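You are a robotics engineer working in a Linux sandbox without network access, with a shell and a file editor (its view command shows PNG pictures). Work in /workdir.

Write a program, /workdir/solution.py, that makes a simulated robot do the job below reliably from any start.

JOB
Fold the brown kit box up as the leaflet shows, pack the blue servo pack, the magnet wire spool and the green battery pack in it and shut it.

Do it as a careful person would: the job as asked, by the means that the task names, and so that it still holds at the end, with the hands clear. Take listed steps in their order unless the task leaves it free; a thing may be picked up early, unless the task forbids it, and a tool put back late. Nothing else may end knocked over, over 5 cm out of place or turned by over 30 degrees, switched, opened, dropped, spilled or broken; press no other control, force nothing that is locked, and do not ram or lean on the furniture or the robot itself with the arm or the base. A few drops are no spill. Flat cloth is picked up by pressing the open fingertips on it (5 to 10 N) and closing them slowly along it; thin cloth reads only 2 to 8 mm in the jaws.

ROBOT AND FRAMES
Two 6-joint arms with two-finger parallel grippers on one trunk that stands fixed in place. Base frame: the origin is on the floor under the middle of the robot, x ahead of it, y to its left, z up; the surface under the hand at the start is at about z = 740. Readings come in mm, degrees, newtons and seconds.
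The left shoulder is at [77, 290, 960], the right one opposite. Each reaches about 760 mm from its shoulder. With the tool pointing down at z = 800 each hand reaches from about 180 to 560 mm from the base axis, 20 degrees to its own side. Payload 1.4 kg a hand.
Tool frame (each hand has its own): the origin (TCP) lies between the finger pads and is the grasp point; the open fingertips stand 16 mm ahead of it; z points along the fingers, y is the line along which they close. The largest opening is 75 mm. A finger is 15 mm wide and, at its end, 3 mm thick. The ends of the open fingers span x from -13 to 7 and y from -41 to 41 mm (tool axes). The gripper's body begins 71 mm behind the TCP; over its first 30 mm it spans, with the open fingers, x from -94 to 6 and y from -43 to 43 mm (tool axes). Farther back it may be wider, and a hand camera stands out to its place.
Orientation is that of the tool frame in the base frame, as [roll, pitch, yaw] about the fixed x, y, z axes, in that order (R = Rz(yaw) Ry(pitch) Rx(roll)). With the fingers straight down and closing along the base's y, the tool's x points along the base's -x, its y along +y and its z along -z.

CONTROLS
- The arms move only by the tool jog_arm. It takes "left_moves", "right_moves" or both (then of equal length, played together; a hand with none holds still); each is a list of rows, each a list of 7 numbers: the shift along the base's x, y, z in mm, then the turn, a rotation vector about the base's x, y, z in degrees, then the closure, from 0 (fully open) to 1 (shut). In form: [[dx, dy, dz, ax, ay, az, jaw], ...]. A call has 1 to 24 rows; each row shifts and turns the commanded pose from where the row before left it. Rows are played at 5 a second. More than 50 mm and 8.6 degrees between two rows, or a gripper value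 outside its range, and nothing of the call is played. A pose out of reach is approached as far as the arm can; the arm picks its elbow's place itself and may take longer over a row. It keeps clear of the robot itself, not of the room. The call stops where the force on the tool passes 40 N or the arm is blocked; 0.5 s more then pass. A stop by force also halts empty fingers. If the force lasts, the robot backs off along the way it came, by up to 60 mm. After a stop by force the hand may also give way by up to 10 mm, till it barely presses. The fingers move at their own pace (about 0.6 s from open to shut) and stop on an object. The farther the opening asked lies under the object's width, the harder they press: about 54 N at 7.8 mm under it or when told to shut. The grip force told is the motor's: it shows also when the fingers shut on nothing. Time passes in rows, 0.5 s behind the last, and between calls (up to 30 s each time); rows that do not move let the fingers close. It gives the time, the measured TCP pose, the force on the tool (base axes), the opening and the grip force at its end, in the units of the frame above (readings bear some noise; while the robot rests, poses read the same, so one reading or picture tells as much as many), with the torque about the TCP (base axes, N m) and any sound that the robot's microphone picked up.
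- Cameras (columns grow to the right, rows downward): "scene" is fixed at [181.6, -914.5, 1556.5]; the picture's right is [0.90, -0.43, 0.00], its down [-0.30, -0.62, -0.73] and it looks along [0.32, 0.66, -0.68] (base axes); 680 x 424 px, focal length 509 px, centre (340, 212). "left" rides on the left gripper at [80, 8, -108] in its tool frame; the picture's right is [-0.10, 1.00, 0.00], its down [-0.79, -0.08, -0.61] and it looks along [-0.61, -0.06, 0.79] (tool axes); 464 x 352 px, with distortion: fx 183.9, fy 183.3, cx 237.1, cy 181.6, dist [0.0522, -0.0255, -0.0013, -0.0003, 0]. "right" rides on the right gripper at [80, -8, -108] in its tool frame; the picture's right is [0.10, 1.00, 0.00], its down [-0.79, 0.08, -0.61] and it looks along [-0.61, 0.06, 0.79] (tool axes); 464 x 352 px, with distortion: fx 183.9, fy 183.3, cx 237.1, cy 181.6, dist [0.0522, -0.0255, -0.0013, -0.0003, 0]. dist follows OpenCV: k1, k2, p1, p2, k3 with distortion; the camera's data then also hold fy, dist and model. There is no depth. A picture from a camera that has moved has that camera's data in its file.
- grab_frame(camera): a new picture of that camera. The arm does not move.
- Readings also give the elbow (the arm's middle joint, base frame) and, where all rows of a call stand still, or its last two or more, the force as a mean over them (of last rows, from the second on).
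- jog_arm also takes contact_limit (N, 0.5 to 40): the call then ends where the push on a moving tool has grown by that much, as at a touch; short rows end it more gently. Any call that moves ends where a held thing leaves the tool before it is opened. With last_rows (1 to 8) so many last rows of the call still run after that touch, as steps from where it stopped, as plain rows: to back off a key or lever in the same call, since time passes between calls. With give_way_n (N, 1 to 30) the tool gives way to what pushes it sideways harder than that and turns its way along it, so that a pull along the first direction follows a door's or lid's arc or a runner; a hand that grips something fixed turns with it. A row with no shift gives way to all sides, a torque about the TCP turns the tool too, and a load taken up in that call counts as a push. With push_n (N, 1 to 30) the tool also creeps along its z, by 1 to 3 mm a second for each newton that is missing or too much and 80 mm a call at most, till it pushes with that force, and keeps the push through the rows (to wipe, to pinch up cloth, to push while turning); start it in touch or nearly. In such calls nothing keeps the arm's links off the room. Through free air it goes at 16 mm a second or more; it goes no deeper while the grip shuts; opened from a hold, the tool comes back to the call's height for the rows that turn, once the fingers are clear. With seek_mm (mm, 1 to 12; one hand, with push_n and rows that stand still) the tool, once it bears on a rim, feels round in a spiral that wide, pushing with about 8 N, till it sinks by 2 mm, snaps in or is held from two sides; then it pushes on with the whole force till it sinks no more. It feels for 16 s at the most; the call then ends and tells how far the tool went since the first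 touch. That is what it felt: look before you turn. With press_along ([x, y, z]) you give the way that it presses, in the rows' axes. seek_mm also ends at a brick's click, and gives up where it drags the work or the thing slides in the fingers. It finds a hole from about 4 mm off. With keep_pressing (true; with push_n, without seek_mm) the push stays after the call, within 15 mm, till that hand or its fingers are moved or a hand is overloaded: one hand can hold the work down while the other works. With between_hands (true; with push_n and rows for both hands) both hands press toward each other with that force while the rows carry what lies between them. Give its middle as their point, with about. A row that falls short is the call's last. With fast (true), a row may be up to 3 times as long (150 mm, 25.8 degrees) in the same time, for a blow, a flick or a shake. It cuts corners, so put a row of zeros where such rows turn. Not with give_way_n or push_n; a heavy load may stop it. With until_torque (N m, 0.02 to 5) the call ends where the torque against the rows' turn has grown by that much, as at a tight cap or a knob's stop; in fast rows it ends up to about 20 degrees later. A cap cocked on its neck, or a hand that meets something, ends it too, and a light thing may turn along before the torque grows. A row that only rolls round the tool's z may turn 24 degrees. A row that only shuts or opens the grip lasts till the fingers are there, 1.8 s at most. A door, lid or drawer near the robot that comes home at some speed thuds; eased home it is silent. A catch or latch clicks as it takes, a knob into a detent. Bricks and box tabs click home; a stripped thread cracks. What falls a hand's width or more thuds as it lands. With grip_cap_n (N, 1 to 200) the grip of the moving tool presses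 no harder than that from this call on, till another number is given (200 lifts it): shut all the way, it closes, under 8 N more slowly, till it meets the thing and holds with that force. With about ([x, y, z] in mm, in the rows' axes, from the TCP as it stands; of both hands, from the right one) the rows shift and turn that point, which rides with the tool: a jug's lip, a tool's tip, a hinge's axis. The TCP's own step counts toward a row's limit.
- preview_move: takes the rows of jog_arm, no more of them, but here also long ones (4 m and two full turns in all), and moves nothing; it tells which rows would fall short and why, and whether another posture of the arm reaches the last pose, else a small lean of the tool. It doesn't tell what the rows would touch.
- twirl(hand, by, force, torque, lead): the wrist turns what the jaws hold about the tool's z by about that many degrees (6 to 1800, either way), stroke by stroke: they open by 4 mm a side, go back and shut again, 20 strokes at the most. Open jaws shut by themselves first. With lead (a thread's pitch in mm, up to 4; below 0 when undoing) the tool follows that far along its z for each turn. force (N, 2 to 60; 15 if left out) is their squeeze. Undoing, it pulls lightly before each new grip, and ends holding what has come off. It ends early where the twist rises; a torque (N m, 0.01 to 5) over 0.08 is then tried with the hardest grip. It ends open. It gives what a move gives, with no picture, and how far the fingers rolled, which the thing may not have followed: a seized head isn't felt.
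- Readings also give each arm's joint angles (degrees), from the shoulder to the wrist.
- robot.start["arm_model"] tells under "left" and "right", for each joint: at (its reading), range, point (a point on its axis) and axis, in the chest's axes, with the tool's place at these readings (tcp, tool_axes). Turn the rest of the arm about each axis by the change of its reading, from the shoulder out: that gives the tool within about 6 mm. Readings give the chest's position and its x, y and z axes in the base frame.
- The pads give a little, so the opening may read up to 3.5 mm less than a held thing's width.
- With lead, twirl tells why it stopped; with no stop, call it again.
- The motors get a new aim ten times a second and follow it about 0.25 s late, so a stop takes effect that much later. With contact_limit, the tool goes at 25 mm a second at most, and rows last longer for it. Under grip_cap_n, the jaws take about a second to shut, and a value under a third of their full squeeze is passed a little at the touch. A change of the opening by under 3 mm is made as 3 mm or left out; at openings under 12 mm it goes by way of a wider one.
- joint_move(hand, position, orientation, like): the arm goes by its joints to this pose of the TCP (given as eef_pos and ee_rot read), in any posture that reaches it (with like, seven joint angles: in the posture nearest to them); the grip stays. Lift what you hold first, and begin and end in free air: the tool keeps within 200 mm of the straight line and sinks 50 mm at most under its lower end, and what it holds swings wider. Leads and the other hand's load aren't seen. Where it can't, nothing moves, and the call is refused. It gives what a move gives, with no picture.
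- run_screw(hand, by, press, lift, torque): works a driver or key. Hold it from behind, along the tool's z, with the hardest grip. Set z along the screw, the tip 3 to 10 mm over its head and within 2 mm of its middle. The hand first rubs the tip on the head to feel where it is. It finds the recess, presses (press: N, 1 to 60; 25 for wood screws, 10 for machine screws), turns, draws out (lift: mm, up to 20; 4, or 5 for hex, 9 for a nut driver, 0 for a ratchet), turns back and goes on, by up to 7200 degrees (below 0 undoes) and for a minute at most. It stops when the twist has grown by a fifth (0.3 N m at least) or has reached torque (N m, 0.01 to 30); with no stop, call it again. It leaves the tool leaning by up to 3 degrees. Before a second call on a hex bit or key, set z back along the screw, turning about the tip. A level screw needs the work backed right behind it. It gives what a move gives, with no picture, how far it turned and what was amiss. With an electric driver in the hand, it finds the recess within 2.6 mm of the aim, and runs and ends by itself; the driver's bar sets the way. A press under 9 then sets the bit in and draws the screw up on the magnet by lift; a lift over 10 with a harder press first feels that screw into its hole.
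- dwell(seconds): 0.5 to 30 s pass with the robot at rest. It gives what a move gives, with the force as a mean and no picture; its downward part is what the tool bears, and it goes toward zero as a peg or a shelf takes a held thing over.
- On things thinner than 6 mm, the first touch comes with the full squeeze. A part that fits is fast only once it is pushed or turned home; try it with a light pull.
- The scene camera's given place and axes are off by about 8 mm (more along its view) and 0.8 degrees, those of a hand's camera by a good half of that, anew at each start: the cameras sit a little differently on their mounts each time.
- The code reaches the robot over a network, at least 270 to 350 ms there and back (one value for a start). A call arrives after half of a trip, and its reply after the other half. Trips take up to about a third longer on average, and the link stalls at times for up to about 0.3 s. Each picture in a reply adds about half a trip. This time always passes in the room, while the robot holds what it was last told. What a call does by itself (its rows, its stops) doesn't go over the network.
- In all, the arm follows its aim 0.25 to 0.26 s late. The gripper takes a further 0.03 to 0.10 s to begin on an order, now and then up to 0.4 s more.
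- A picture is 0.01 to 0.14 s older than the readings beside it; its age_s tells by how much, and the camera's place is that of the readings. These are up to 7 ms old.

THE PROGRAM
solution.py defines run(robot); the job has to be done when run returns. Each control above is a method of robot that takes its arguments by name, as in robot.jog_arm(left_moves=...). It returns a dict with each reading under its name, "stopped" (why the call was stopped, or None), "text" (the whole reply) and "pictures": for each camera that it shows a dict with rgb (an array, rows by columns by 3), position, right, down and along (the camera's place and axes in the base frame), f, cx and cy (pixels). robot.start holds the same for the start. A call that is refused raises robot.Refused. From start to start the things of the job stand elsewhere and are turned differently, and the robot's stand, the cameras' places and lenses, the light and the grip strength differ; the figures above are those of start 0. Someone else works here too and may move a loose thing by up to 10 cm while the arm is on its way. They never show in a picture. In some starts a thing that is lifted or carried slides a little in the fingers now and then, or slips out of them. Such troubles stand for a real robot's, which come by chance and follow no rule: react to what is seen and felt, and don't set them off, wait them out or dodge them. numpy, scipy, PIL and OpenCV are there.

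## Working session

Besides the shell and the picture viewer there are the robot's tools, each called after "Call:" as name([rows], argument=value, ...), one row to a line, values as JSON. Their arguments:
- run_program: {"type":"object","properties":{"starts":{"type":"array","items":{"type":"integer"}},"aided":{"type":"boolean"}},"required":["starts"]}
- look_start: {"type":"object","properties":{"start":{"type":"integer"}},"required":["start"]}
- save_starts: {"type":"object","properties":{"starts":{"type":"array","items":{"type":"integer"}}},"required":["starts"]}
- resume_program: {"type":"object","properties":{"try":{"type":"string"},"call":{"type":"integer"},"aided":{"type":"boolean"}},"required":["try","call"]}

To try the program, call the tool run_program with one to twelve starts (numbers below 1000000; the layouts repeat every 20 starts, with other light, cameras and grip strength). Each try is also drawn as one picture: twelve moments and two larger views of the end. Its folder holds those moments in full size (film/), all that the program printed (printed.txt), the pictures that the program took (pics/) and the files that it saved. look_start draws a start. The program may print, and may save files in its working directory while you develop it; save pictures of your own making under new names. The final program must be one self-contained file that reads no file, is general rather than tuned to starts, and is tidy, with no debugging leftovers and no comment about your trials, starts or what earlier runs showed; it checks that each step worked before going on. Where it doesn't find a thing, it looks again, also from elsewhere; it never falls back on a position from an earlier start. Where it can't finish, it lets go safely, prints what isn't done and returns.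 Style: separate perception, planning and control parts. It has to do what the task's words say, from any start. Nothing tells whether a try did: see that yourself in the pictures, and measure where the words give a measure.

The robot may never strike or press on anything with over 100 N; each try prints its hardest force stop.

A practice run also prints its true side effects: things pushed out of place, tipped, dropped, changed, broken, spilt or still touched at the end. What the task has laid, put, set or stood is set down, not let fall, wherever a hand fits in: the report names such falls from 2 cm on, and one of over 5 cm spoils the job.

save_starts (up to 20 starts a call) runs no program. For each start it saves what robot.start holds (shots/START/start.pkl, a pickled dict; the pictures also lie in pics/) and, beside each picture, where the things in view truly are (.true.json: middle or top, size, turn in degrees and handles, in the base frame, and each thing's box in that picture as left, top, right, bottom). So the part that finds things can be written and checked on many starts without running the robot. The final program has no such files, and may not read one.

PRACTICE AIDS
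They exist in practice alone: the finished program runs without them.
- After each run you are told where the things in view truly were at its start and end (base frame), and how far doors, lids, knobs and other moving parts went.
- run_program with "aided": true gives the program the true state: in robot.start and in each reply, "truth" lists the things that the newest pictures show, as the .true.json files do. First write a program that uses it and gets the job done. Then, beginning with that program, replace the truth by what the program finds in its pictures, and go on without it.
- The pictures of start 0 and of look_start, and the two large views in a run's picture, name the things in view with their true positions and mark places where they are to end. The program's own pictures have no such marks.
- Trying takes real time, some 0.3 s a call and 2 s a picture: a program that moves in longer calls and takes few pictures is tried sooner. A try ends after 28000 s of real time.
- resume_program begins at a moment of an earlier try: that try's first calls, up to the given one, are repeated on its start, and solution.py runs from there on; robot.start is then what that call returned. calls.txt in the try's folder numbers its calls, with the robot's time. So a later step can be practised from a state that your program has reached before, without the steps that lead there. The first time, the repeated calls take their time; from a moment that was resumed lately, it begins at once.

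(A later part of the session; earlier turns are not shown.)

```bash
cd /workdir && python dev/lv.py 64 12 155 330 v | head -90
```

```text
 |l nfe 85/85
161 == snapshot 2
161 station (349,87,-4) -> (340,50,-11) -7>24 1s
163 TOW  l ['far side', (87.0), 180] -0 0 r24 |l fs 91/88
169 PRESS_DOWN  r -30 -5 1 -48 -11 -27 r11
172 PEEL  l 0 -9 -3 r11 |l fw -0/0 wt 0/0(5) |r wt 2/0(4)
180 PRESS_DOWN  r -30 -8 -0 -57 -12 -28 r13
183 PEEL  l 0 -8 -3 r12 |l fw 12/14 wt 1/0(5) |l wt 0/0(4)
188 ROLL_OVER  l 0 -4 -1 r13 12 -0
189 l g[-4 170 4] e[-1 -5 -0] F[3 1 -3] w0/0 nbe=86 fbe=85 fw=14 ns=85 fs=88 ffe=84 nfe=85
190 l g[-4 167 18] e[4 -3 1] F[4 3 -2] w2/2 nbe=86 fbe=85 fw=19 ns=85 fs=88 ffe=84 nfe=85
191 l g[-4 161 31] e[4 -1 -1] F[4 3 -3] w4/4 iw=2 wt=2 nbe=86 fbe=85 fw=24 ns=85 fs=88 ffe=84 nfe=85
192 l g[-4 153 42] e[4 -0 -0] F[4 4 -2] w6/6 iw=3 wt=4 nbe=86 fbe=85 fw=30 ns=85 fs=88 ffe=84 nfe=85
193 l g[-4 144 52] e[4 1 0] F[3 4 -2] w6/8 iw=5 wt=6 nbe=86 fbe=85 fw=35 ns=85 ffe=84 fs=88 nfe=85
194 l g[-4 134 61] e[4 2 1] F[2 3 -1] w9/9 iw=7 wt=8 nbe=86 fbe=85 fw=42 ns=85 ffe=84 nfe=85 fs=87
195 l g[-4 124 67] e[4 0 1] F[1 3 -1] w13/11 iw=6 wt=7 nbe=86 fw=50 fbe=85 ns=85 ffe=84 nfe=85 fs=86
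196 l g[-4 115 72] e[4 1 1] F[4 4 -1] w17/17 iw=6 wt=6 nbe=86 fw=58 fbe=85 ns=85 ffe=85 nfe=85 fs=86
197 l g[-4 104 75] e[4 2 -1] F[4 4 -1] w25/25 iw=5 wt=6 nbe=86 fw=65 fbe=85 ns=84 ffe=86 nfe=86 fs=86
198 l g[-4 94 77] e[4 0 -1] F[4 3 -1] w32/32 iw=5 wt=5 nbe=86 fw=73 fbe=85 ns=84 ffe=87 nfe=87 fs=85
199 l g[-4 84 77] e[3 1 -1] F[3 4 -1] w38/38 iw=4 wt=5 nbe=86 fw=81 fbe=85 ffe=88 nfe=88 ns=84 fs=85
200 l g[-4 74 76] e[1 -1 -3] F[4 3 -2] w41/41 wt=5 iw=4 fw=90 nbe=86 nfe=90 ffe=90 fbe=85 ns=84 fs=85
201 l g[-4 65 73] e[2 4 -3] F[1 5 1] w44/45 wt=10 iw=6 fw=91 nbe=86 nfe=92 ffe=93 fbe=85 ns=84 fs=85
202 l g[-4 58 69] e[3 10 -3] F[3 8 2] w44/45 wt=12 iw=7 fw=92 nbe=86 ffe=109 nfe=106 fbe=85 ns=84 fs=85
203 l g[-4 52 64] e[3 11 -0] F[3 9 4] w44/45 wt=17 iw=8 fw=94 nbe=85 fbe=85 ffe=123 ns=83 nfe=143 fs=80
204 l g[-4 49 58] e[3 8 2] F[3 9 4] w44/44 wt=42 fw=96 iw=8 nbe=84 ffe=125 fbe=85 ns=82 nfe=148 fs=78
205 l g[-4 47 52] e[3 4 4] F[-0 8 4] w44/42 wt=61 fw=97 iw=8 nbe=83 ffe=128 fbe=85 ns=80 nfe=148 fs=76
206 l g[-4 47 46] e[3 1 10] F[-0 9 8] w40/39 wt=61 iw=8 fw=97 nbe=82 ffe=129 fbe=85 nfe=143 ns=79 fs=76
207 l g[-4 49 39] e[3 -1 15] F[-5 10 14] w37/36 wt=61 iw=8 fw=98 nbe=82 ffe=130 fbe=85 nfe=138 ns=78 fs=76
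208 l g[-4 51 34] e[3 -4 20] F[-3 9 17] w30/31 wt=62 iw=8 fw=98 nbe=82 ffe=130 nfe=136 fbe=85 ns=77 fs=76
209 l g[-4 53 29] e[3 -6 24] F[-3 9 21] w26/27 wt=63 iw=8 fw=98 nbe=82 ffe=131 nfe=133 fbe=85 ns=76 fs=77
210 l g[-4 57 25] e[3 -9 28] F[-2 8 22] w22/22 wt=63 iw=7 fw=98 nbe=81 ffe=132 nfe=133 fbe=85 ns=76 fs=77
211 l g[-4 62 22] e[3 -12 30] F[-1 3 24] w17/16 wt=64 iw=7 fw=98 nbe=81 ffe=133 nfe=134 fbe=85 ns=76 fs=77
212 l g[-4 67 21] e[3 -16 32] F[-1 1 24] w10/10 wt=65 iw=7 fw=97 nbe=81 ffe=133 nfe=134 fbe=85 ns=77 fs=77
213 l g[-4 67 21] e[4 -20 32] F[-1 -0 23] w0/0 iw=6 wt=66 fw=97 nbe=81 ffe=134 nfe=135 fbe=85 ns=77 fs=78
214 l g[-4 67 72] e[1 4 -2] F[1 0 -2] w24/24 iw=3 wt=44 fw=87 nbe=81 nfe=94 fbe=85 ffe=94 ns=78 fs=78 |l m0.76/52 NONET(359,67,-9) fw 12/87(5) wt 0/44(5) iw -1/3(5) fs 91
222 PRESS_DOWN  r -30 -15 -8 -58 -3 -20 r16 |l wt 29/37(5) iw 12/1(6)
225 ROLL_OVER  l 0 -9 2 r20 56 40
226 l g[-9 104 76] e[-1 -1 3] F[3 3 -1] w0/0 wt=38 nbe=81 fw=57 fbe=85 nfe=85 ns=79 ffe=84 fs=79
227 l g[-9 94 78] e[0 1 2] F[1 1 -0] w11/11 wt=38 nbe=81 fw=63 fbe=85 nfe=85 ffe=84 ns=79 fs=79
228 l g[-9 84 77] e[2 0 2] F[1 3 2] w22/22 wt=38 nbe=81 fw=71 fbe=85 nfe=85 ffe=85 ns=79 fs=79
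229 l g[-9 75 76] e[2 -1 1] F[-0 2 2] w33/33 iw=2 wt=45 fw=76 nbe=81 nfe=86 fbe=85 ffe=86 ns=79 fs=79
230 l g[-9 66 73] e[2 -3 2] F[0 2 4] w44/44 wt=50 iw=4 fw=82 nbe=81 nfe=88 ffe=88 fbe=85 ns=79 fs=79
231 l g[-9 59 69] e[2 -5 1] F[4 1 2] w44/45 wt=55 iw=5 fw=88 nbe=81 nfe=97 ffe=97 fbe=85 ns=80 fs=80
232 l g[-9 53 64] e[2 -4 2] F[4 2 3] w44/45 wt=58 iw=7 fw=92 nbe=81 nfe=103 ffe=103 fbe=85 ns=82 fs=82
233 l g[-9 49 59] e[2 -1 5] F[2 3 5] w44/44 wt=60 iw=11 fw=92 nbe=81 nfe=104 ffe=103 fbe=85 ns=82 fs=82
234 l g[-9 47 52] e[2 -1 8] F[-1 4 8] w42/42 wt=64 iw=14 fw=92 nbe=81 nfe=104 ffe=104 fbe=85 ns=84 fs=84
235 l g[-9 47 46] e[2 -1 12] F[-0 3 11] w38/39 wt=66 iw=17 fw=92 nbe=81 nfe=104 ffe=104 fbe=85 ns=84 fs=85
236 l g[-9 49 40] e[1 -3 14] F[-4 5 16] w36/36 wt=69 iw=24 fw=91 nbe=81 nfe=104 ffe=103 fbe=85 ns=86 fs=86
237 l g[-9 50 34] e[1 -3 16] F[-3 4 17] w32/32 wt=70 iw=29 fw=91 nbe=81 nfe=103 ffe=102 fbe=85 ns=88 fs=87
239 l g[-9 53 29] e[0 -2 4] F[-0 2 9] w26/27 wt=98 iw=40 fw=90 nbe=81 nfe=90 ffe=90 fbe=85 ns=90 fs=90
240 l g[-9 57 25] e[0 -2 7] F[-2 2 9] w22/22 wt=98 iw=48 fw=90 nbe=81 nfe=90 ffe=90 fbe=85 ns=90 fs=90
241 l g[-9 62 22] e[1 0 8] F[2 0 10] w18/16 wt=97 iw=59 fw=90 nbe=81 nfe=90 ffe=90 fbe=85 ns=90 fs=90
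242 l g[-9 67 21] e[1 -1 10] F[1 -1 12] w18/10 wt=97 iw=60 fw=90 nbe=81 nfe=90 ffe=90 fbe=85 ns=90 fs=90
243 l g[-9 67 21] e[1 -1 10] F[0 1 12] w16/0 wt=89 iw=72 fw=90 nbe=81 nfe=90 ffe=90 fbe=85 ns=89 fs=90
244 l g[-9 67 72] e[-2 3 2] F[1 0 -2] w23/24 iw=37 wt=58 nbe=81 fw=61 fbe=84 nfe=85 ffe=87 ns=85 fs=88 |l fw 57/60 wt 48/58(6) iw 53/37(8)
245 station (351,70,-10) -> (367,45,-12) 6>24 1s
247 NOTE [('right hand out of reach, approached as far as the arm can', 'row 15 (row 15: joint 4 at its end (1 is at the shoulder); short b |l wt 45/56(5) iw 51/37(6) ffe
249 TOW  l ['far side', (89.0), 180] -0 0 r24 |l wt 44/56(4) iw 49/37(4) fs 91/88 ffe 87/86(8) nfe 88/85(8) |r wt 44/56 iw 48/37 ffe 85/86 nfe 91/85
256 PRESS_DOWN  r -30 -12 -12 -62 -3 -18 r17 |l wt 42/56 iw 46/37
259 ROLL_OVER  l 0 -0 1 r24 57 83
260 l g[-0 79 68] e[-2 -2 2] F[-1 -0 2] w0/0 iw=37 wt=56 fw=56 nbe=81 fbe=84 ffe=86 nfe=85 ns=85 fs=88
261 l g[-0 68 68] e[-1 -4 5] F[-1 1 5] w25/25 iw=43 wt=70 fw=50 nbe=81 fbe=84 ffe=85 nfe=86 ns=85 fs=88
262 l g[-0 58 66] e[1 -4 15] F[2 3 12] w44/45 iw=43 wt=78 nbe=81 fw=45 fbe=84 ffe=88 nfe=88 ns=90 fs=91
263 l g[-0 51 62] e[1 -1 15] F[3 4 12] w44/45 iw=43 wt=78 nbe=81 fw=45 fbe=84 ffe=88 nfe=88 ns=90 fs=91
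264 l g[-0 48 56] e[0 -0 16] F[1 3 14] w44/43 iw=41 wt=80 nbe=81 fw=45 fbe=84 ffe=88 nfe=88 ns=90 fs=91
265 l g[-0 47 50] e[0 0 16] F[0 3 13] w41/41 iw=41 wt=80 nbe=81 fw=45 ffe=88 fbe=84 nfe=88 ns=90 fs=91
266 l g[-0 48 44] e[-0 1 14] F[-4 3 14] w38/38 iw=41 wt=80 fw=45 nbe=81 ffe=88 fbe=84 nfe=88 ns=91 fs=91
267 l g[-0 49 38] e[-1 1 15] F[-3 3 17] w35/35 iw=41 wt=80 fw=44 nbe=81 ffe=88 fbe=84 nfe=88 ns=91 fs=91
268 l g[-0 51 33] e[-1 2 17] F[-3 4 18] w32/31 iw=41 wt=80 fw=44 nbe=81 ffe=87 fbe=84 nfe=87 ns=91 fs=91
269 l g[-0 54 29] e[-1 4 19] F[-5 4 16] w26/26 iw=41 wt=80 fw=44 nbe=81 ffe=87 fbe=84 nfe=87 ns=91 fs=91
270 l g[-0 57 25] e[-1 4 22] F[-2 4 17] w24/21 iw=40 wt=82 fw=44 nbe=81 ffe=87 fbe=84 nfe=87 ns=91 fs=91
271 l g[-0 62 22] e[-1 3 24] F[2 2 21] w24/16 iw=39 wt=82 fw=43 nbe=81 ffe=87 fbe=84 nfe=87 ns=91 fs=91
272 l g[-0 67 21] e[-1 1 25] F[1 0 20] w24/10 iw=39 wt=82 fw=43 nbe=81 ffe=87 fbe=84 nfe=87 ns=91 fs=91
273 l g[-0 67 21] e[-1 5 26] F[1 2 21] w5/0 iw=40 fw=25 nbe=81 wt=88 ffe=87 fbe=84 nfe=87 ns=92 fs=92
274 l g[-0 67 72] e[1 7 -3] F[0 0 -2] w24/24 iw=38 nbe=81 wt=59 fw=35 fbe=84 ffe=84 nfe=85 ns=84 fs=87 |l fw 39/35 wt 42/59(11) iw 55/38(9) |l wt 40/56(10) iw 58/37(9)
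277 ROLL_OVER  l 0 -2 2 r24 38 91
278 l g[-2 99 60] e[-1 -4 5] F[-0 1 2] w0/0 iw=37 wt=58 nbe=81 fw=36 fbe=84 ffe=84 nfe=85 ns=84 fs=87
279 l g[-2 88 64] e[0 -3 4] F[-0 2 3] w14/14 iw=38 wt=61 fw=38 nbe=81 fbe=84 ffe=84 nfe=85 ns=84 fs=87
280 l g[-2 77 65] e[0 -2 3] F[-1 2 4] w28/28 iw=42 wt=74 fw=38 nbe=81 fbe=84 ffe=84 nfe=85 ns=84 fs=87
281 l g[-2 66 64] e[1 3 7] F[-1 5 7] w38/39 iw=44 wt=77 fw=34 nbe=81 ffe=84 fbe=84 nfe=87 ns=85 fs=87
282 l g[-2 56 62] e[2 14 -2] F[3 6 4] w44/45 iw=45 wt=90 fw=16 nbe=81 ffe=86 fbe=84 nfe=87 ns=86 fs=90
283 l g[-2 49 58] e[-1 1 -7] F[4 3 2] w44/44 iw=57 fw=16 wt=105 nbe=81 ffe=102 nfe=100 fbe=84 ns=85 fs=88
284 l g[-2 47 51] e[-1 -4 -6] F[1 2 0] w42/42 iw=57 fw=16 nbe=81 ffe=102 wt=103 nfe=101 fbe=84 ns=84 fs=87
285 l g[-2 47 45] e[-1 -5 -6] F[-0 2 1] w38/39 iw=58 fw=17 ffe=103 nbe=81 wt=103 nfe=101 fbe=84 ns=84 fs=87
286 l g[-2 49 39] e[-2 -10 -4] F[-5 2 1] w36/36 iw=58 fw=18 ffe=104 nbe=81 nfe=102 wt=101 fbe=84 ns=84 fs=86
287 l g[-2 51 34] e[-2 -9 -2] F[-5 2 3] w32/31 iw=58 fw=18 ffe=104 nbe=81 nfe=103 wt=101 fbe=84 ns=84 fs=86
288 l g[-2 53 29] e[-2 -9 0] F[-4 1 3] w28/27 iw=58 fw=19 ffe=105 nbe=81 nfe=104 wt=101 fbe=84 ns=84 fs=86
289 l g[-2 57 25] e[-2 -8 3] F[-4 2 3] w22/22 iw=58 fw=19 ffe=107 nbe=81 nfe=105 wt=100 fbe=84 ns=83 fs=86
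290 l g[-2 62 22] e[-1 -5 3] F[0 -1 4] w16/16 iw=61 fw=19 ffe=105 nbe=81 wt=100 nfe=104 fbe=84 ns=83 fs=85
291 l g[-2 67 21] e[-1 -4 3] F[0 -0 3] w11/10 iw=63 fw=18 ffe=102 wt=100 nbe=81 nfe=101 fbe=84 ns=83 fs=85
```

```bash
cd /workdir && for r in 047 048 049; do echo == $r; awk '/roll /{p=1} p{print} /rolled/{exit}' runs/${r}_start15/out.txt | cut -c1-170 | head -32; done
```

```text
== 047
roll l [ 0.   0.1 -0.3] room24 | r [  0.  -10.8  10.2 -63.1 -11.5 -11.3] room16
10 roll l g[  0.1 131.5   0.8] e[-2.7 -9.5  6.3] F[0.1 0.5 1.7] w74 [-0,29,12,78,81,81,81] B(373,68,741)-2/0 wt=2
11 45 extra -1.5 l g[ 0.1 99.8 20.2] e[  0.8 -18.3   9.2] F[ 0.3  0.7 -2. ] w74 [-0,44,12,78,81,81,81] B(373,68,741)-2/0 nbe=
12 65 extra -3.0 l g[ 0.1 88.8 28.9] e[  0.3 -11.3   5.2] F[ 0.7  1.8 -2.2] w74 [-0,44,12,78,81,81,81] B(373,68,741)-2/0 nbe=
13 80 extra -4.3 l g[ 0.1 81.2 31.6] e[ 2.6 -8.3  3.8] F[ 0.7  0.9 -2.3] w74 [-0,44,12,78,81,81,81] B(373,68,741)-2/0 nbe=
14 80 extra -5.2 l g[ 0.1 81.2 31.6] e[ 3.9 -5.7  2.1] F[ 1.4 -0.2 -1.9] w74 [-0,44,12,78,81,81,81] B(373,68,741)-2/0 nbe=
16 1 l g[ 0.1 81.  30. ] e[-2.9 -0.8 -0.7] F[-1.  -0.4  1.4] w52 0.0 [-0,44,12,78,81,81,81] B(373,68,741)-2/0 nbe=
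17 1.5 l g[ 0.1 80.  29.5] e[-1.9  3.7 -4.8] F[ 0.9  0.3 -2.4] w49 0.1 [-0,44,12,78,81,81,81] B(373,68,741)-2/0 ffe=
18 2 l g[ 0.1 79.  29. ] e[-2.   9.3 -6.3] F[-4.4  1.4  1.4] w43 0.0 [-0,44,12,78,81,81,81] B(373,68,741)-2/0 ffe=
19 2.5 l g[ 0.1 78.  28. ] e[ -5.6  12.4 -10.8] F[-4.8  2.4  0.7] w37 0.1 [-0,44,12,78,81,81,81] B(373,68,741)-2/0 nfe=
20 3 l g[ 0.1 77.  27. ] e[ -5.3   7.6 -11.6] F[-4.2  2.3  1.1] w33 0.0 [-0,44,12,81,81,81,81] B(373,68,741)-2/0 nfe=
22 3.5 l g[ 0.1 76.5 23.5] e[ -6.7   9.4 -12.4] F[ 0.6 -0.6  1.7] w25 0.0 [-0,44,12,82,81,81,81] B(373,68,741)-2/0 nfe=
23 4 l g[ 0.1 76.  20. ] e[ -6.4   6.4 -10.7] F[ 1.5 -0.5  0.9] w18 0.3 [-0,44,12,84,81,81,81] B(373,68,741)-2/0 nfe=
24 gap 13 l g[ 0.1 76.  20. ] e[ -3.1 -10.1 -11. ] F[ 1.  -0.1 -0.2] w15 0.0 [-0,44,12,96,81,81,81] B(373,68,741)-2/0 ffe=
25 gap 9 l g[ 0.1 76.  20. ] e[ -1.5 -13.4  -9.8] F[ 2.6 -0.9 -1.9] w10 0.4 [-0,44,12,101,81,80,81] B(373,68,741)-2/0 ffe=
26 gap 0 l g[ 0.1 76.  20. ] e[ -0.3 -11.3  -7.4] F[1.6 0.8 0. ] w0 52.6 [-0,44,12,99,81,78,81] B(373,68,741)-3/0 ffe=
28 down l g[ 0.1 76.  20. ] e[ -0.8 -11.6  -9.4] F[-0.1  1.2  7.8] w0 [-0,44,12,99,81,79,81] B(373,68,741)-3/0 ffe=
29 released [-0,44,12,78,81,79,81] B(374,68,741)-3/0 nbe=
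33 rolled B(374,68,742)-3/0 iw=12 flap=90 wt=44 nfe=81 nwing=71
== 048
roll l [ 0.   0.1 -0.3] room24 | r [  0.  -10.8  10.2 -63.1 -11.5 -11.3] room16
10 roll l g[  0.1 126.5   0.7] e[-2.  -0.2 -1. ] F[0.6 4.6 1.2] w75 [2,61,17,78,81,81,81] B(373,68,741)-2/0 iw=1
11 45 extra 1.5 l g[ 0.1 99.3 20.6] e[-1.4 13.  -6. ] F[-0.8  6.4 -3.7] w75 [29,61,17,78,81,81,81] B(373,68,741)-2/0 iw=1
12 65 extra 2.3 l g[ 0.1 88.8 28.9] e[-1.4  5.3 -0.8] F[ 0.4  7.2 -2.2] w75 [57,61,17,81,82,79,81] B(373,68,741)-2/0 iw=1
13 80 extra 2.2 l g[ 0.1 81.2 31.6] e[-1.1 -0.6  0.7] F[ 0.5  6.2 -1.5] w75 [82,59,16,96,93,78,79] B(373,68,741)-2/0 iw=1
14 80 extra 2.0 l g[ 0.1 81.2 31.6] e[-1.4 -1.2  0.8] F[ 0.1  4.9 -2.2] w75 [84,58,16,98,95,78,80] B(373,68,741)-2/0 iw=1
16 1 l g[ 0.1 81.  30. ] e[-1.2 -5.6  5.1] F[-1.2  4.6  3.6] w52 1.3 [93,54,15,108,107,80,81] B(373,68,741)-3/0 wt=5
17 1.5 l g[ 0.1 80.  29.5] e[-0.3 -5.5  6.3] F[1.5 6.3 2.1] w47 4.2 [93,54,24,109,108,81,81] B(373,68,741)-3/0 wt=5
18 2 l g[ 0.1 79.  29. ] e[-0.6 -4.7  9. ] F[-3.4  7.8  9.4] w43 2.1 [92,53,32,109,108,82,82] B(373,67,741)-3/0 wt=5
19 2.5 l g[ 0.1 78.  28. ] e[-0.3 -5.  14.2] F[-4.4  8.6 12.2] w40 8.5 [92,55,36,109,108,84,84] B(373,67,741)-3/0 wt=5
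20 3 l g[ 0.1 77.  27. ] e[-0.3 -5.6 18.6] F[-3.2  8.5 15.8] w37 19.5 [92,46,53,107,107,85,85] B(373,67,741)-3/0 wt=4
22 3.5 l g[ 0.1 76.5 23.5] e[ 0.2 -4.2 21.8] F[ 1.8  5.4 20.4] w29 18.3 [91,40,68,105,104,86,86] B(373,67,741)-3/0 wt=4
23 4 l g[ 0.1 76.  20. ] e[-0.2 -1.6  4.5] F[-1.1  4.4  9.8] w19 6.1 [90,92,67,90,91,90,90] B(373,67,741)-3/0 wt=9
24 gap 13 l g[ 0.1 76.  20. ] e[ 0.1 -2.7  5. ] F[1.4 4.  6.6] w16 31.4 [90,85,78,90,90,89,89] B(373,67,741)-3/0 wt=8
25 gap 9 l g[ 0.1 76.  20. ] e[ 0.3 -3.9  5.6] F[3.9 3.  5.1] w15 52.1 [90,79,86,90,90,89,89] B(373,67,741)-3/0 wt=7
26 gap 0 l g[ 0.1 76.  20. ] e[ 0.4 -3.7  5.6] F[3.9 2.5 5.5] w15 52.2 [90,78,88,90,90,89,89] B(373,67,741)-3/0 wt=7
28 down l g[ 0.1 76.  20. ] e[-0.2 -3.8  4.2] F[ 3.7  4.  16.5] w14 [90,76,91,90,90,89,89] B(373,67,741)-3/0 wt=7
29 released [53,65,48,84,84,86,86] B(373,67,741)-3/0 iw=4
33 rolled B(373,67,741)-3/0 flap=90 wt=65 iw=48 nfe=84 fw=53 nwing=71
== 049
roll l [ 0.   0.1 -0.3] room24 | r [  0.  -16.5  -3.   83.8 -11.8 -27.3] room20
10 roll l g[  0.1 126.5   0.7] e[-3.8  1.5  0.3] F[0.9 4.7 0.9] w75 [1,61,17,78,81,81,81] B(373,68,741)-2/0 iw=1
11 45 extra 1.5 l g[ 0.1 99.3 20.6] e[-2.8 16.6 -8. ] F[-0.7  8.9 -2.9] w75 [23,61,17,78,81,81,81] B(373,68,741)-2/0 iw=1
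12 62 extra 2.3 l g[ 0.1 90.2 28.1] e[-2.3  5.8 -0.4] F[-0.8  7.1 -2. ] w75 [54,61,17,80,81,79,81] B(373,68,741)-2/0 iw=1
13 74 extra 2.2 l g[ 0.1 84.3 30.8] e[-1.9 -0.6  1.4] F[-0.2  5.7 -3. ] w75 [76,61,16,89,86,78,79] B(373,68,741)-2/0 iw=1
15 1 l g[ 0.1 83.  30. ] e[-2.1 -6.1  4.4] F[-0.4  2.6  3.8] w54 1.0 [91,55,15,106,104,79,81] B(373,68,741)-2/0 wt=5
16 1.5 l g[ 0.1 82.  29.5] e[-1.4 -6.8  5.3] F[-0.1  5.6  2. ] w51 0.6 [92,55,22,108,106,81,82] B(373,68,741)-2/0 wt=5
17 2 l g[ 0.1 81.  29. ] e[-1.2 -5.9  6.5] F[-4.2  5.7  6.6] w47 0.1 [92,58,30,108,106,84,84] B(373,68,741)-2/0 wt=5
18 2.5 l g[ 0.1 79.5 28. ] e[-1.1 -5.4 11.1] F[-4.1  7.8 11.1] w42 9.2 [91,55,42,106,106,85,85] B(373,68,741)-2/0 wt=5
19 3 l g[ 0.1 78.  27. ] e[-1.1 -4.7 13.6] F[-3.1  7.8 13.4] w37 8.8 [91,38,73,102,102,86,86] B(373,68,741)-2/0 wt=3
20 3.5 l g[ 0.1 77.2 23.5] e[-0.9 -1.7 -3.4] F[0.6 2.3 4.4] w31 2.2 [90,94,49,90,90,90,90] B(373,68,741)-2/0 iw=4
21 NOTE [('stopped in row 3 (left hand)', 'the held thing left the tool; the commanded pose is now the measured one')]
22 4 l g[ 0.1 76.5 20. ] e[-1.4  0.1 -2.2] F[1.7 2.1 4.5] w25 2.5 [90,97,56,90,90,90,90] B(373,68,741)-2/0 iw=5
23 5 l g[ 0.1 76.  10. ] e[-1.4  0.9  5.6] F[-1.3  1.3  7. ] w24 2.8 [90,97,60,90,90,90,90] B(373,68,741)-2/0 iw=6
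24 5.3 l g[ 0.1 76.   9.7] e[-1.   0.3  6.5] F[3.6 0.  2.8] w20 13.3 [89,94,67,90,90,90,90] B(373,67,741)-2/0 iw=6
25 5.6 l g[ 0.1 76.   9.4] e[-0.5  0.8  6.6] F[ 5.  -0.6  3.7] w16 7.0 [89,78,90,90,90,89,89] B(373,67,741)-3/0 iw=9
26 6 l g[ 0.1 76.   9. ] e[-0.   2.4  7.2] F[ 4.6 -3.   3.2] w12 30.7 [90,70,105,90,90,89,89] B(374,69,742)-2/1 iw=1
27 shut l g[ 0.1 76.   9. ] e[-0.1  2.6  7.1] F[ 2.6 -2.3  3.1] w12 51.6 [90,70,105,90,90,89,89] B(374,69,743)-1/1 iw=1
29 upright l g[ 0.1 76.  10. ] e[-0.6 -5.3  5.8] F[-3.5  2.7  5.7] w9 [90,70,109,90,90,89,89] B(373,62,741)-3/0 iw=1
30 NOTE [('heard', 'click, click')]
30 released [90,81,98,90,90,89,89] B(373,62,742)-3/0 wt=8
34 rolled B(373,62,742)-3/0 flap=90 nfe=90 wt=81 fw=90 iw=98 nwing=71 fwing=78
```

```bash
cd /workdir && cat dev/pv.py; for r in 60 61 62 63; do echo == $r; python dev/pv.py $r 2>&1 | cut -c1-230; done; grep -n "TOP" old/src11/*.py old/src10/*.py
```

```text
"""per crease: sequence of variant and truth rest angle"""
import sys,re,glob
for d in sorted(glob.glob('/workdir/runs/%03d_start*'%int(sys.argv[1]))):
    print('==',d.split('start')[1]); cur=None; line=''; last=''
    for l in open(d+'/out.txt'):
        s=l.split(' ',1)[1].strip() if ' ' in l else l
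        if s.startswith('VAR'): var=' '.join(s.split()[1:3])
        if s.startswith('PINCH_UP'):
            p=' '.join(s.split()[1:3]) if 'flap' not in s else 'flap'; k={'far side':'fs','near side':'ns','flap':'flap','far wing':'fwg','near wing':'nwg'}[p]
            line+=last; last=''
            if p!=cur: print(line); line='%s %s:'%(l.split('/')[0],k); cur=p
            line+=' (%s)'%globals().get('var','')
        elif s.startswith('see') and cur:
            m=re.search(r'\b%s (-?\d+)/(-?\d+)'%k,s)
            if m: last='%s/%s'%(m[1],m[2])
        elif s.startswith(('STOP','TOW','ABORT','CRASH')): line+=last+' ['+s[:(3 if s[0]=='T' else 60)]+']'; last=''
    print(line+last)
== 60
== 1

24 fs: ()12/9 ()24/22 ()36/35 ()63/65 ()76/78 [TOW]88/78
67 ns: ()13/15 ()31/34 ()58/60 ()75/76 ()79/81
== 10

24 ns: ()7/6 ()18/21 ()32/34 [TOW]31/29 ()57/58 ()76/76 ()80/81 [TOW]81/81
81 fs: ()19/19 ()36/34 ()62/62 ()75/75 ()80/80
== 12

25 fs: ()22/24 ()41/40 ()75/75 () [ABORT Stopped('stopped in row 10 (left hand): the force on t]
== 17

25 fs: ()9/7 ()19/20 ()35/32 ()58/58 ()75/74 () [ABORT Stopped('stopped in row 4 (left hand): the force on th]
== 18

25 fs: ()18/16 ()35/32 [TOW]40/42 ()76/76 () [ABORT Stopped('stopped in row 8 (right hand): the force on t]
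== 3

24 ns: ()24/25 ()45/49 ()72/75 ()79/81
53 fs: ()22/19 ()41/38 ()75/74 ()83/82
== 6

25 fs: ()18/19 ()33/32 ()56/56 ()78/77 [TOW]76/77
58 ns: ()18/18 ()37/37 ()74/74 ()79/80
== 9

25 flap: ()5/4 ()22/24 ()54/56 [TOW]55/56
54 fs: ()20/19 ()36/33 ()61/60 ()76/75 ()80/80
89 ns: ()9/7 ()28/29 ()52/54 ()76/77 ()81/81
== 61
== 12

25 fs: ()22/24 ()41/40 ()78/78 [TOW]78/78
54 ns: () [STOP ('stopped in row 14 (left hand): the force on the tool ]4/0 ()4/0 ()3/0 ()4/0 ()4/0 ()4/0 ()4/0 ()4/1 ()5/2 [ABORT Failed('the near side is not folded')]
== 15

25 ns: ()10/8 ()23/24 ()40/39 ()75/76 ()81/82
Traceback (most recent call last):
  File "/workdir/dev/pv.py", line 9, in <module>
    p=' '.join(s.split()[1:3]) if 'flap' not in s else 'flap'; k={'far side':'fs','near side':'ns','flap':'flap','far wing':'fwg','near wing':'nwg'}[p]
                                                                 ~~~~~~~~~~~~~~~~~~~~~~~~~~~~~~~~~~~~~~~~~~~~~~~~~~~~~~~~~~~~~~~~~~~~~~~~~~~~~~~~~~~^^^
KeyError: 'wall top'
== 62
== 12

25 fs: ()6/6 ()12/12 ()19/20 ()34/32 ()57/56 ()75/76 ()81/82 [TOW]83/82
Traceback (most recent call last):
  File "/workdir/dev/pv.py", line 9, in <module>
    p=' '.join(s.split()[1:3]) if 'flap' not in s else 'flap'; k={'far side':'fs','near side':'ns','flap':'flap','far wing':'fwg','near wing':'nwg'}[p]
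                                                                 ~~~~~~~~~~~~~~~~~~~~~~~~~~~~~~~~~~~~~~~~~~~~~~~~~~~~~~~~~~~~~~~~~~~~~~~~~~~~~~~~~~~^^^
KeyError: 'wall top'
== 63
== 12

25 fs: (7.5 8)10/10 (7.5 12)32/32 (7.5 8)54/54 (7.5 12)79/80 (4 8)85/86 [TOW]91/86
72 ns: (4 12)19/20 (7.5 8)39/39 (4 12)79/78 (4 8)83/84 (4 12)74/73 (4 8)87/87
125 flap: (4 12)12/13 (7.5 8)35/37 (7.5 12)48/50
150 nwg: (7.5 12)-2/1 (7.5 12)3/7 (7.5 8)28/28 (7.5 12)57/58 (7.5 12)65/64 (4 12)105/98
209 fwg: (4 8)4/3 (4 8)11/6 [TOW] (4 8)28/27 (7.5 8)52/52 (4 12)97/94
== 15

25 ns: (7.5 12)-0/2 (4 12)15/16 (7.5 8)35/35 (4 8)78/79 (7.5 8)84/84 (4 8)86/86
79 fs: (7.5 12)11/11 [TOW] (4 12)29/28 (4 8)39/39 (4 12)75/75 (7.5 12)84/83 (7.5 8)97/85
140 flap: (7.5 12)22/23 (7.5 8)33/35 (4 12)50/53 [TOW]
171 nwg: (7.5 8)10/9 (4 8)30/31 (4 8)61/62 (4 8)103/98
208 fwg: (7.5 12)6/5 (7.5 8)28/27 (7.5 12)54/55 (7.5 12) [STOP ('stopped in row 21 (right hand): the force on the tool]93/89
== 17

25 fs: (7.5 8)8/6 (4 8)11/9 (7.5 12)26/25 (7.5 12)44/43 (4 8)76/77 (7.5 8)84/84 (4 8)88/87 [TOW]90/87
88 ns: (7.5 12)11/10 (4 8)23/24 (7.5 12)39/39 (4 8)76/77 (7.5 8)84/83 (7.5 12)86/86
142 flap: (7.5 12)15/17 (4 12)42/45 [TOW]
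167 nwg: (7.5 12)21/19 (7.5 8)40/41 (7.5 12)88/89
193 fwg: (4 12)16/14 (4 12)34/34 (4 8)50/51 (4 8)102/97
== 18

25 fs: (7.5 8)5/8 (7.5 8)25/24 (7.5 12)41/39 [TOW]45/45 (4 8)77/77 (4 8)84/83
71 ns: (7.5 12)8/9 (4 8)13/14 (7.5 8)26/29 (4 12)36/39 (4 12)75/77 (4 12)83/85 (7.5 8)85/88 [TOW]99/88
139 flap: (4 8)18/20 (7.5 8)37/39 (7.5 12)47/49
162 fwg: (4 12)13/13 (4 8)34/33 (4 12)52/53 (7.5 8)99/96
204 nwg: (4 12) [STOP ('stopped in row 13 (right hand): the force on the tool]19/17 (4 12)37/36 (4 12)89/90
== 3

24 ns: (7.5 12)23/24 (4 8)37/40 (7.5 8)75/77 (7.5 8)83/86 (7.5 8)112/89
67 fs: (7.5 12)20/18 (7.5 8)42/39 (4 8)92/78 [TOW]94/78
101 flap: (4 8)19/20 (4 8)39/41
117 nwg: (7.5 12)16/13 (4 12)39/39 (7.5 8)88/88
144 fwg: (7.5 12)24/23 (7.5 8)47/46 (4 8)100/96
== 6

25 fs: (4 8)10/8 (7.5 12)31/29 (4 8)41/39 (7.5 12)76/76 (4 8)83/83 (7.5 12)87/86 [TOW]91/86
80 ns: (7.5 12)11/10 (4 8)30/31 (7.5 12)51/52 (7.5 8)80/80 (4 8)85/85
125 flap: (7.5 12)22/24 (7.5 12)34/36 (7.5 12)48/50 [TOW]
156 fwg: (7.5 12)26/26 (4 8)59/60 (7.5 8)99/97
179 nwg: (7.5 12)17/16 (4 8)39/41 (4 8)90/90
old/src11/b_kin.py:15:SHELF_FRONT, SHELF_BOTTOM, SHELF_TOP = 160.0, 792.0, 864.0
old/src11/b_kin.py:95:    beside = np.maximum(centres[..., 2] - SHELF_TOP, SHELF_BOTTOM - centres[..., 2])
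old/src11/g_job.py:10:TOP = Crease("wall top", vec(0, 123.7, 0), Y, 52.3, 30, 70, 19, steep=90, light_grip=6)
old/src11/g_job.py:191:        return self.watch.angle(c.panel) + 0.88 * self.watch.angle("inner wall") * (c is TOP)
old/src11/g_job.py:204:            watch.expect({c.panel: (max(pinch.rest - 10, start) * (0.8 if c is TOP else 1), 22)})
old/src11/g_job.py:206:                watch.disturb(PANEL_NAMES[number], 9 if c is TOP else 3)
old/src11/g_job.py:208:            self.look(arm, [c.panel] * (c is not TOP))
old/src11/g_job.py:243:                self.crease(TOP, EARS[2:])
old/src11/g_job.py:254:            wall, curl = max(watch.angle("front wall"), 0), self.stands_at(TOP)
old/src10/b_kin.py:15:SHELF_FRONT, SHELF_BOTTOM, SHELF_TOP = 160.0, 792.0, 864.0
old/src10/b_kin.py:95:    beside = np.maximum(centres[..., 2] - SHELF_TOP, SHELF_BOTTOM - centres[..., 2])
old/src10/g_job.py:10:TOP = Crease("wall top", vec(0, 123.7, 0), Y, 52.3, 12, 155, 70, 46, 6, 14, 38)
old/src10/g_job.py:191:        return self.watch.angle(c.panel) + 0.88 * self.watch.angle("inner wall") * (c is TOP)
old/src10/g_job.py:204:            watch.expect({c.panel: (max(pinch.rest - 10, start) * (0.8 if c is TOP else 1), 22)})
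old/src10/g_job.py:206:                watch.disturb(PANEL_NAMES[number], 9 if c is TOP else 3)
old/src10/g_job.py:248:                self.crease(TOP, [ROLL])
```

```bash
cd /workdir && for d in runs/061_start* runs/062_start*; do echo == $d; grep -A3 "PINCH_UP wall top" $d/out.txt | grep -v "^--" | sed -e 's/m[01]\.[0-9]*\/[0-9]* ([^)]*) z[+-][0-9]* T([^)]*)//' | cut -c1-110 | grep -v "plant\|NOTE" | head -14; done
```

```text
== runs/061_start12
== runs/061_start15
157/416 PINCH_UP wall top l 180 0 -0 room 24
161/428  see l  wt 8/11(9) iw -1/-1(8) ffe 88/-1(2)
163/431  see l  wt 10/11(7) iw 0/-1(7) ffe 88/-1(2)
165/435  see l  wt 8/11(6) iw -2/-1(7) ffe 88/-1(2)
171/448 PINCH_UP wall top l 180 0 -0 room 24
176/462  see l  wt 19/22(8) iw -1/-0(8) ffe 86/-1(2)
178/465  see l  wt 19/22(6) iw -1/-0(7) ffe 86/-1(2)
180/468  see l  wt 19/22(5) iw -2/-0(6) ffe 86/-1(2)
184/476 PINCH_UP wall top l 180 0 -0 room 24
188/488  see l  wt 26/27(8) iw -3/-0(8) ffe 85/-1(2)
190/491  see l  wt 27/27(6) iw -2/-0(7) ffe 85/-1(2)
192/494  see l  wt 26/27(5) iw -4/-0(6) ffe 86/-1(2)
196/504 PINCH_UP wall top l 180 0 -0 room 24
200/516  see l  wt 41/42(8) iw -3/1(8) ffe 85/-1(2)
== runs/061_start17
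142/366 PINCH_UP wall top l 180 -12 5 room 22
146/378  see l  wt 3/1(9) iw -1/1(8)
148/380  see l  wt 4/1(6) iw 0/1(7)
150/384  see l  wt 4/1(5) iw 1/1(6)
156/396 PINCH_UP wall top l 180 -12 6 room 23
160/408  see l  wt 4/1(10) iw -2/-1(9)
162/410  see l  wt 4/1(7) iw -1/-1(7)
164/413  see l  wt 4/1(5) iw -1/-1(6)
170/424 PINCH_UP wall top l 180 -0 -0 room 24
174/436  see l  wt 4/2(9) iw -3/-1(9) fs 77/65(2)
176/439  see l  wt 5/2(7) iw -2/-1(7) fs 73/65(2)
178/442  see l  wt 4/2(5) iw -2/-1(6)
184/454 PINCH_UP wall top l 180 0 0 room 24
189/467  see l  wt 13/2(8) iw -2/13(8)
== runs/061_start18
149/395 PINCH_UP wall top l 180 7 -26 room 21
153/406  see l  wt -1/1(8) iw -1/-1(8)
155/411  see l  wt -0/1(6) iw 1/-1(7)
157/414  see l  wt -0/1(5) iw 1/-1(6)
163/426 PINCH_UP wall top l 180 7 -26 room 21
167/438  see l  wt 3/8(8) iw 2/-0(8)
169/442  see l  wt 5/8(6) iw 4/-0(7)
171/447  see l  wt 1/8(5) iw 0/-0(6)
177/458 PINCH_UP wall top l 180 7 -25 room 21
181/469  see l  wt 6/9(8) iw 3/3(8)
183/474  see l  wt 8/9(6) iw 5/3(7)
185/479  see l  wt 5/9(5) iw 2/3(5)
191/489 PINCH_UP wall top l 180 7 -24 room 21
196/503  see l  wt 11/11(8) iw 1/4(8)
== runs/062_start12
166/398 PINCH_UP wall top l 180 0 -0 room 24
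171/410  see l  wt -1/2(9) iw -1/-1(8) fs 80/66(2)
173/413  see l  wt -1/2(6) iw -0/-1(7) fs 77/66(2)
173/413 PINCH_UP wall top l 180 0 -0 room 24
178/425  see l  wt 1/4(9) iw -1/-1(8) fs 74/66(2)
180/428  see l  wt 2/4(6) iw -1/-1(7)
180/428 PINCH_UP wall top l 180 0 -0 room 24
185/440  see l  wt 4/4(9) iw -2/-1(8)
187/443  see l  wt 4/4(6) iw -2/-1(7)
187/443 PINCH_UP wall top l 180 0 -0 room 24
192/455  see l  wt 6/4(9) iw -3/-1(8)
194/458  see l  wt 6/4(6) iw -3/-1(7)
194/458 PINCH_UP wall top l 180 0 -0 room 24
199/470  see l  wt 6/5(8) iw -4/-1(8)
== runs/062_start15
192/488 PINCH_UP wall top l 180 -0 0 room 24
197/500  see l  wt -2/1(9) iw -1/-0(8) fs 80/65(2)
199/503  see l  wt -2/1(6) iw -0/-0(7) fs 77/65(2)
199/503 PINCH_UP wall top l 180 -4 -0 room 24
204/516  see l  wt 7/7(9) iw -1/2(8) fs 74/65(2)
206/519  see l  wt 8/7(6) iw -0/2(7)
206/519 PINCH_UP wall top l 180 -5 -1 room 24
211/532  see l  wt 17/13(8) iw -1/7(8)
213/534  see l  wt 17/13(6) iw -1/7(7)
213/534 PINCH_UP wall top l 180 -6 -0 room 24
219/549  see l  wt 27/17(8) iw -1/12(8)
222/558  see r  wt 27(8) iw -1(8)
== runs/062_start17
== runs/062_start18
148/374 PINCH_UP wall top r 180 15 8 room 22
153/387  see r  wt 1/1(9) iw -1/-0(8) fs 75/60(2)
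155/389  see r  wt 3/1(6) iw -0/-0(7) fs 73/60(2)
155/389 PINCH_UP wall top r 180 15 8 room 22
160/402  see r  wt 4/1(9) iw -2/-1(8) fs 71/60(2)
162/405  see r  wt 6/1(6) iw -1/-1(7) fs 69/60(2)
162/405 PINCH_UP wall top r 180 15 8 room 22
167/418  see r  wt 6/1(9) iw -2/-1(8)
169/420  see r  wt 7/1(6) iw -2/-1(7)
169/420 PINCH_UP wall top r 180 16 8 room 22
174/434  see r  wt 8/1(9) iw -3/-1(8)
176/436  see r  wt 8/1(6) iw -3/-1(7)
176/436 PINCH_UP wall top r 180 15 8 room 22
181/449  see r  wt 8/1(9) iw -4/-1(8)
== runs/062_start3
146/357 PINCH_UP wall top l 180 0 -0 room 24
151/369  see l  wt -2/1(9) iw -2/-0(8) fs 74/62(2)
153/371  see l  wt -1/1(6) iw -1/-0(7) fs 71/62(2)
153/371 PINCH_UP wall top l 180 0 -0 room 24
158/384  see l  wt 4/4(9) iw -2/-1(8) fs 70/62(2)
160/386  see l  wt 4/4(6) iw -2/-1(7)
160/386 PINCH_UP wall top l 180 0 -0 room 24
166/401  see l  wt 9/10(8) iw -3/-1(8)
168/403  see l  wt 10/10(6) iw -3/-1(7)
168/403 PINCH_UP wall top l 180 0 -0 room 24
173/416  see l  wt 18/17(8) iw -3/-1(8)
175/418  see l  wt 18/17(6) iw -4/-1(7)
175/418 PINCH_UP wall top l 180 0 -0 room 24
180/430  see l  wt 21/20(8) iw -4/0(8)
== runs/062_start6
129/333 PINCH_UP wall top l 180 -1 -3 room 24
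135/348  see l  wt 11/14(9) iw -0/-1(9)
137/350  see l  wt 11/14(6) iw -1/-1(7)
137/350 PINCH_UP wall top l 180 1 -3 room 24
142/363  see l  wt 17/18(8) iw -2/0(8)
144/365  see l  wt 17/18(6) iw -2/0(7)
144/365 PINCH_UP wall top l 180 3 -3 room 24
149/378  see l  wt 21/21(8) iw -3/2(8)
151/380  see l  wt 21/21(6) iw -3/2(7)
151/380 PINCH_UP wall top l 180 5 -3 room 24
156/392  see l  wt 23/23(8) iw -3/2(8)
159/401  see r  wt 23(8) iw -3(8)
```

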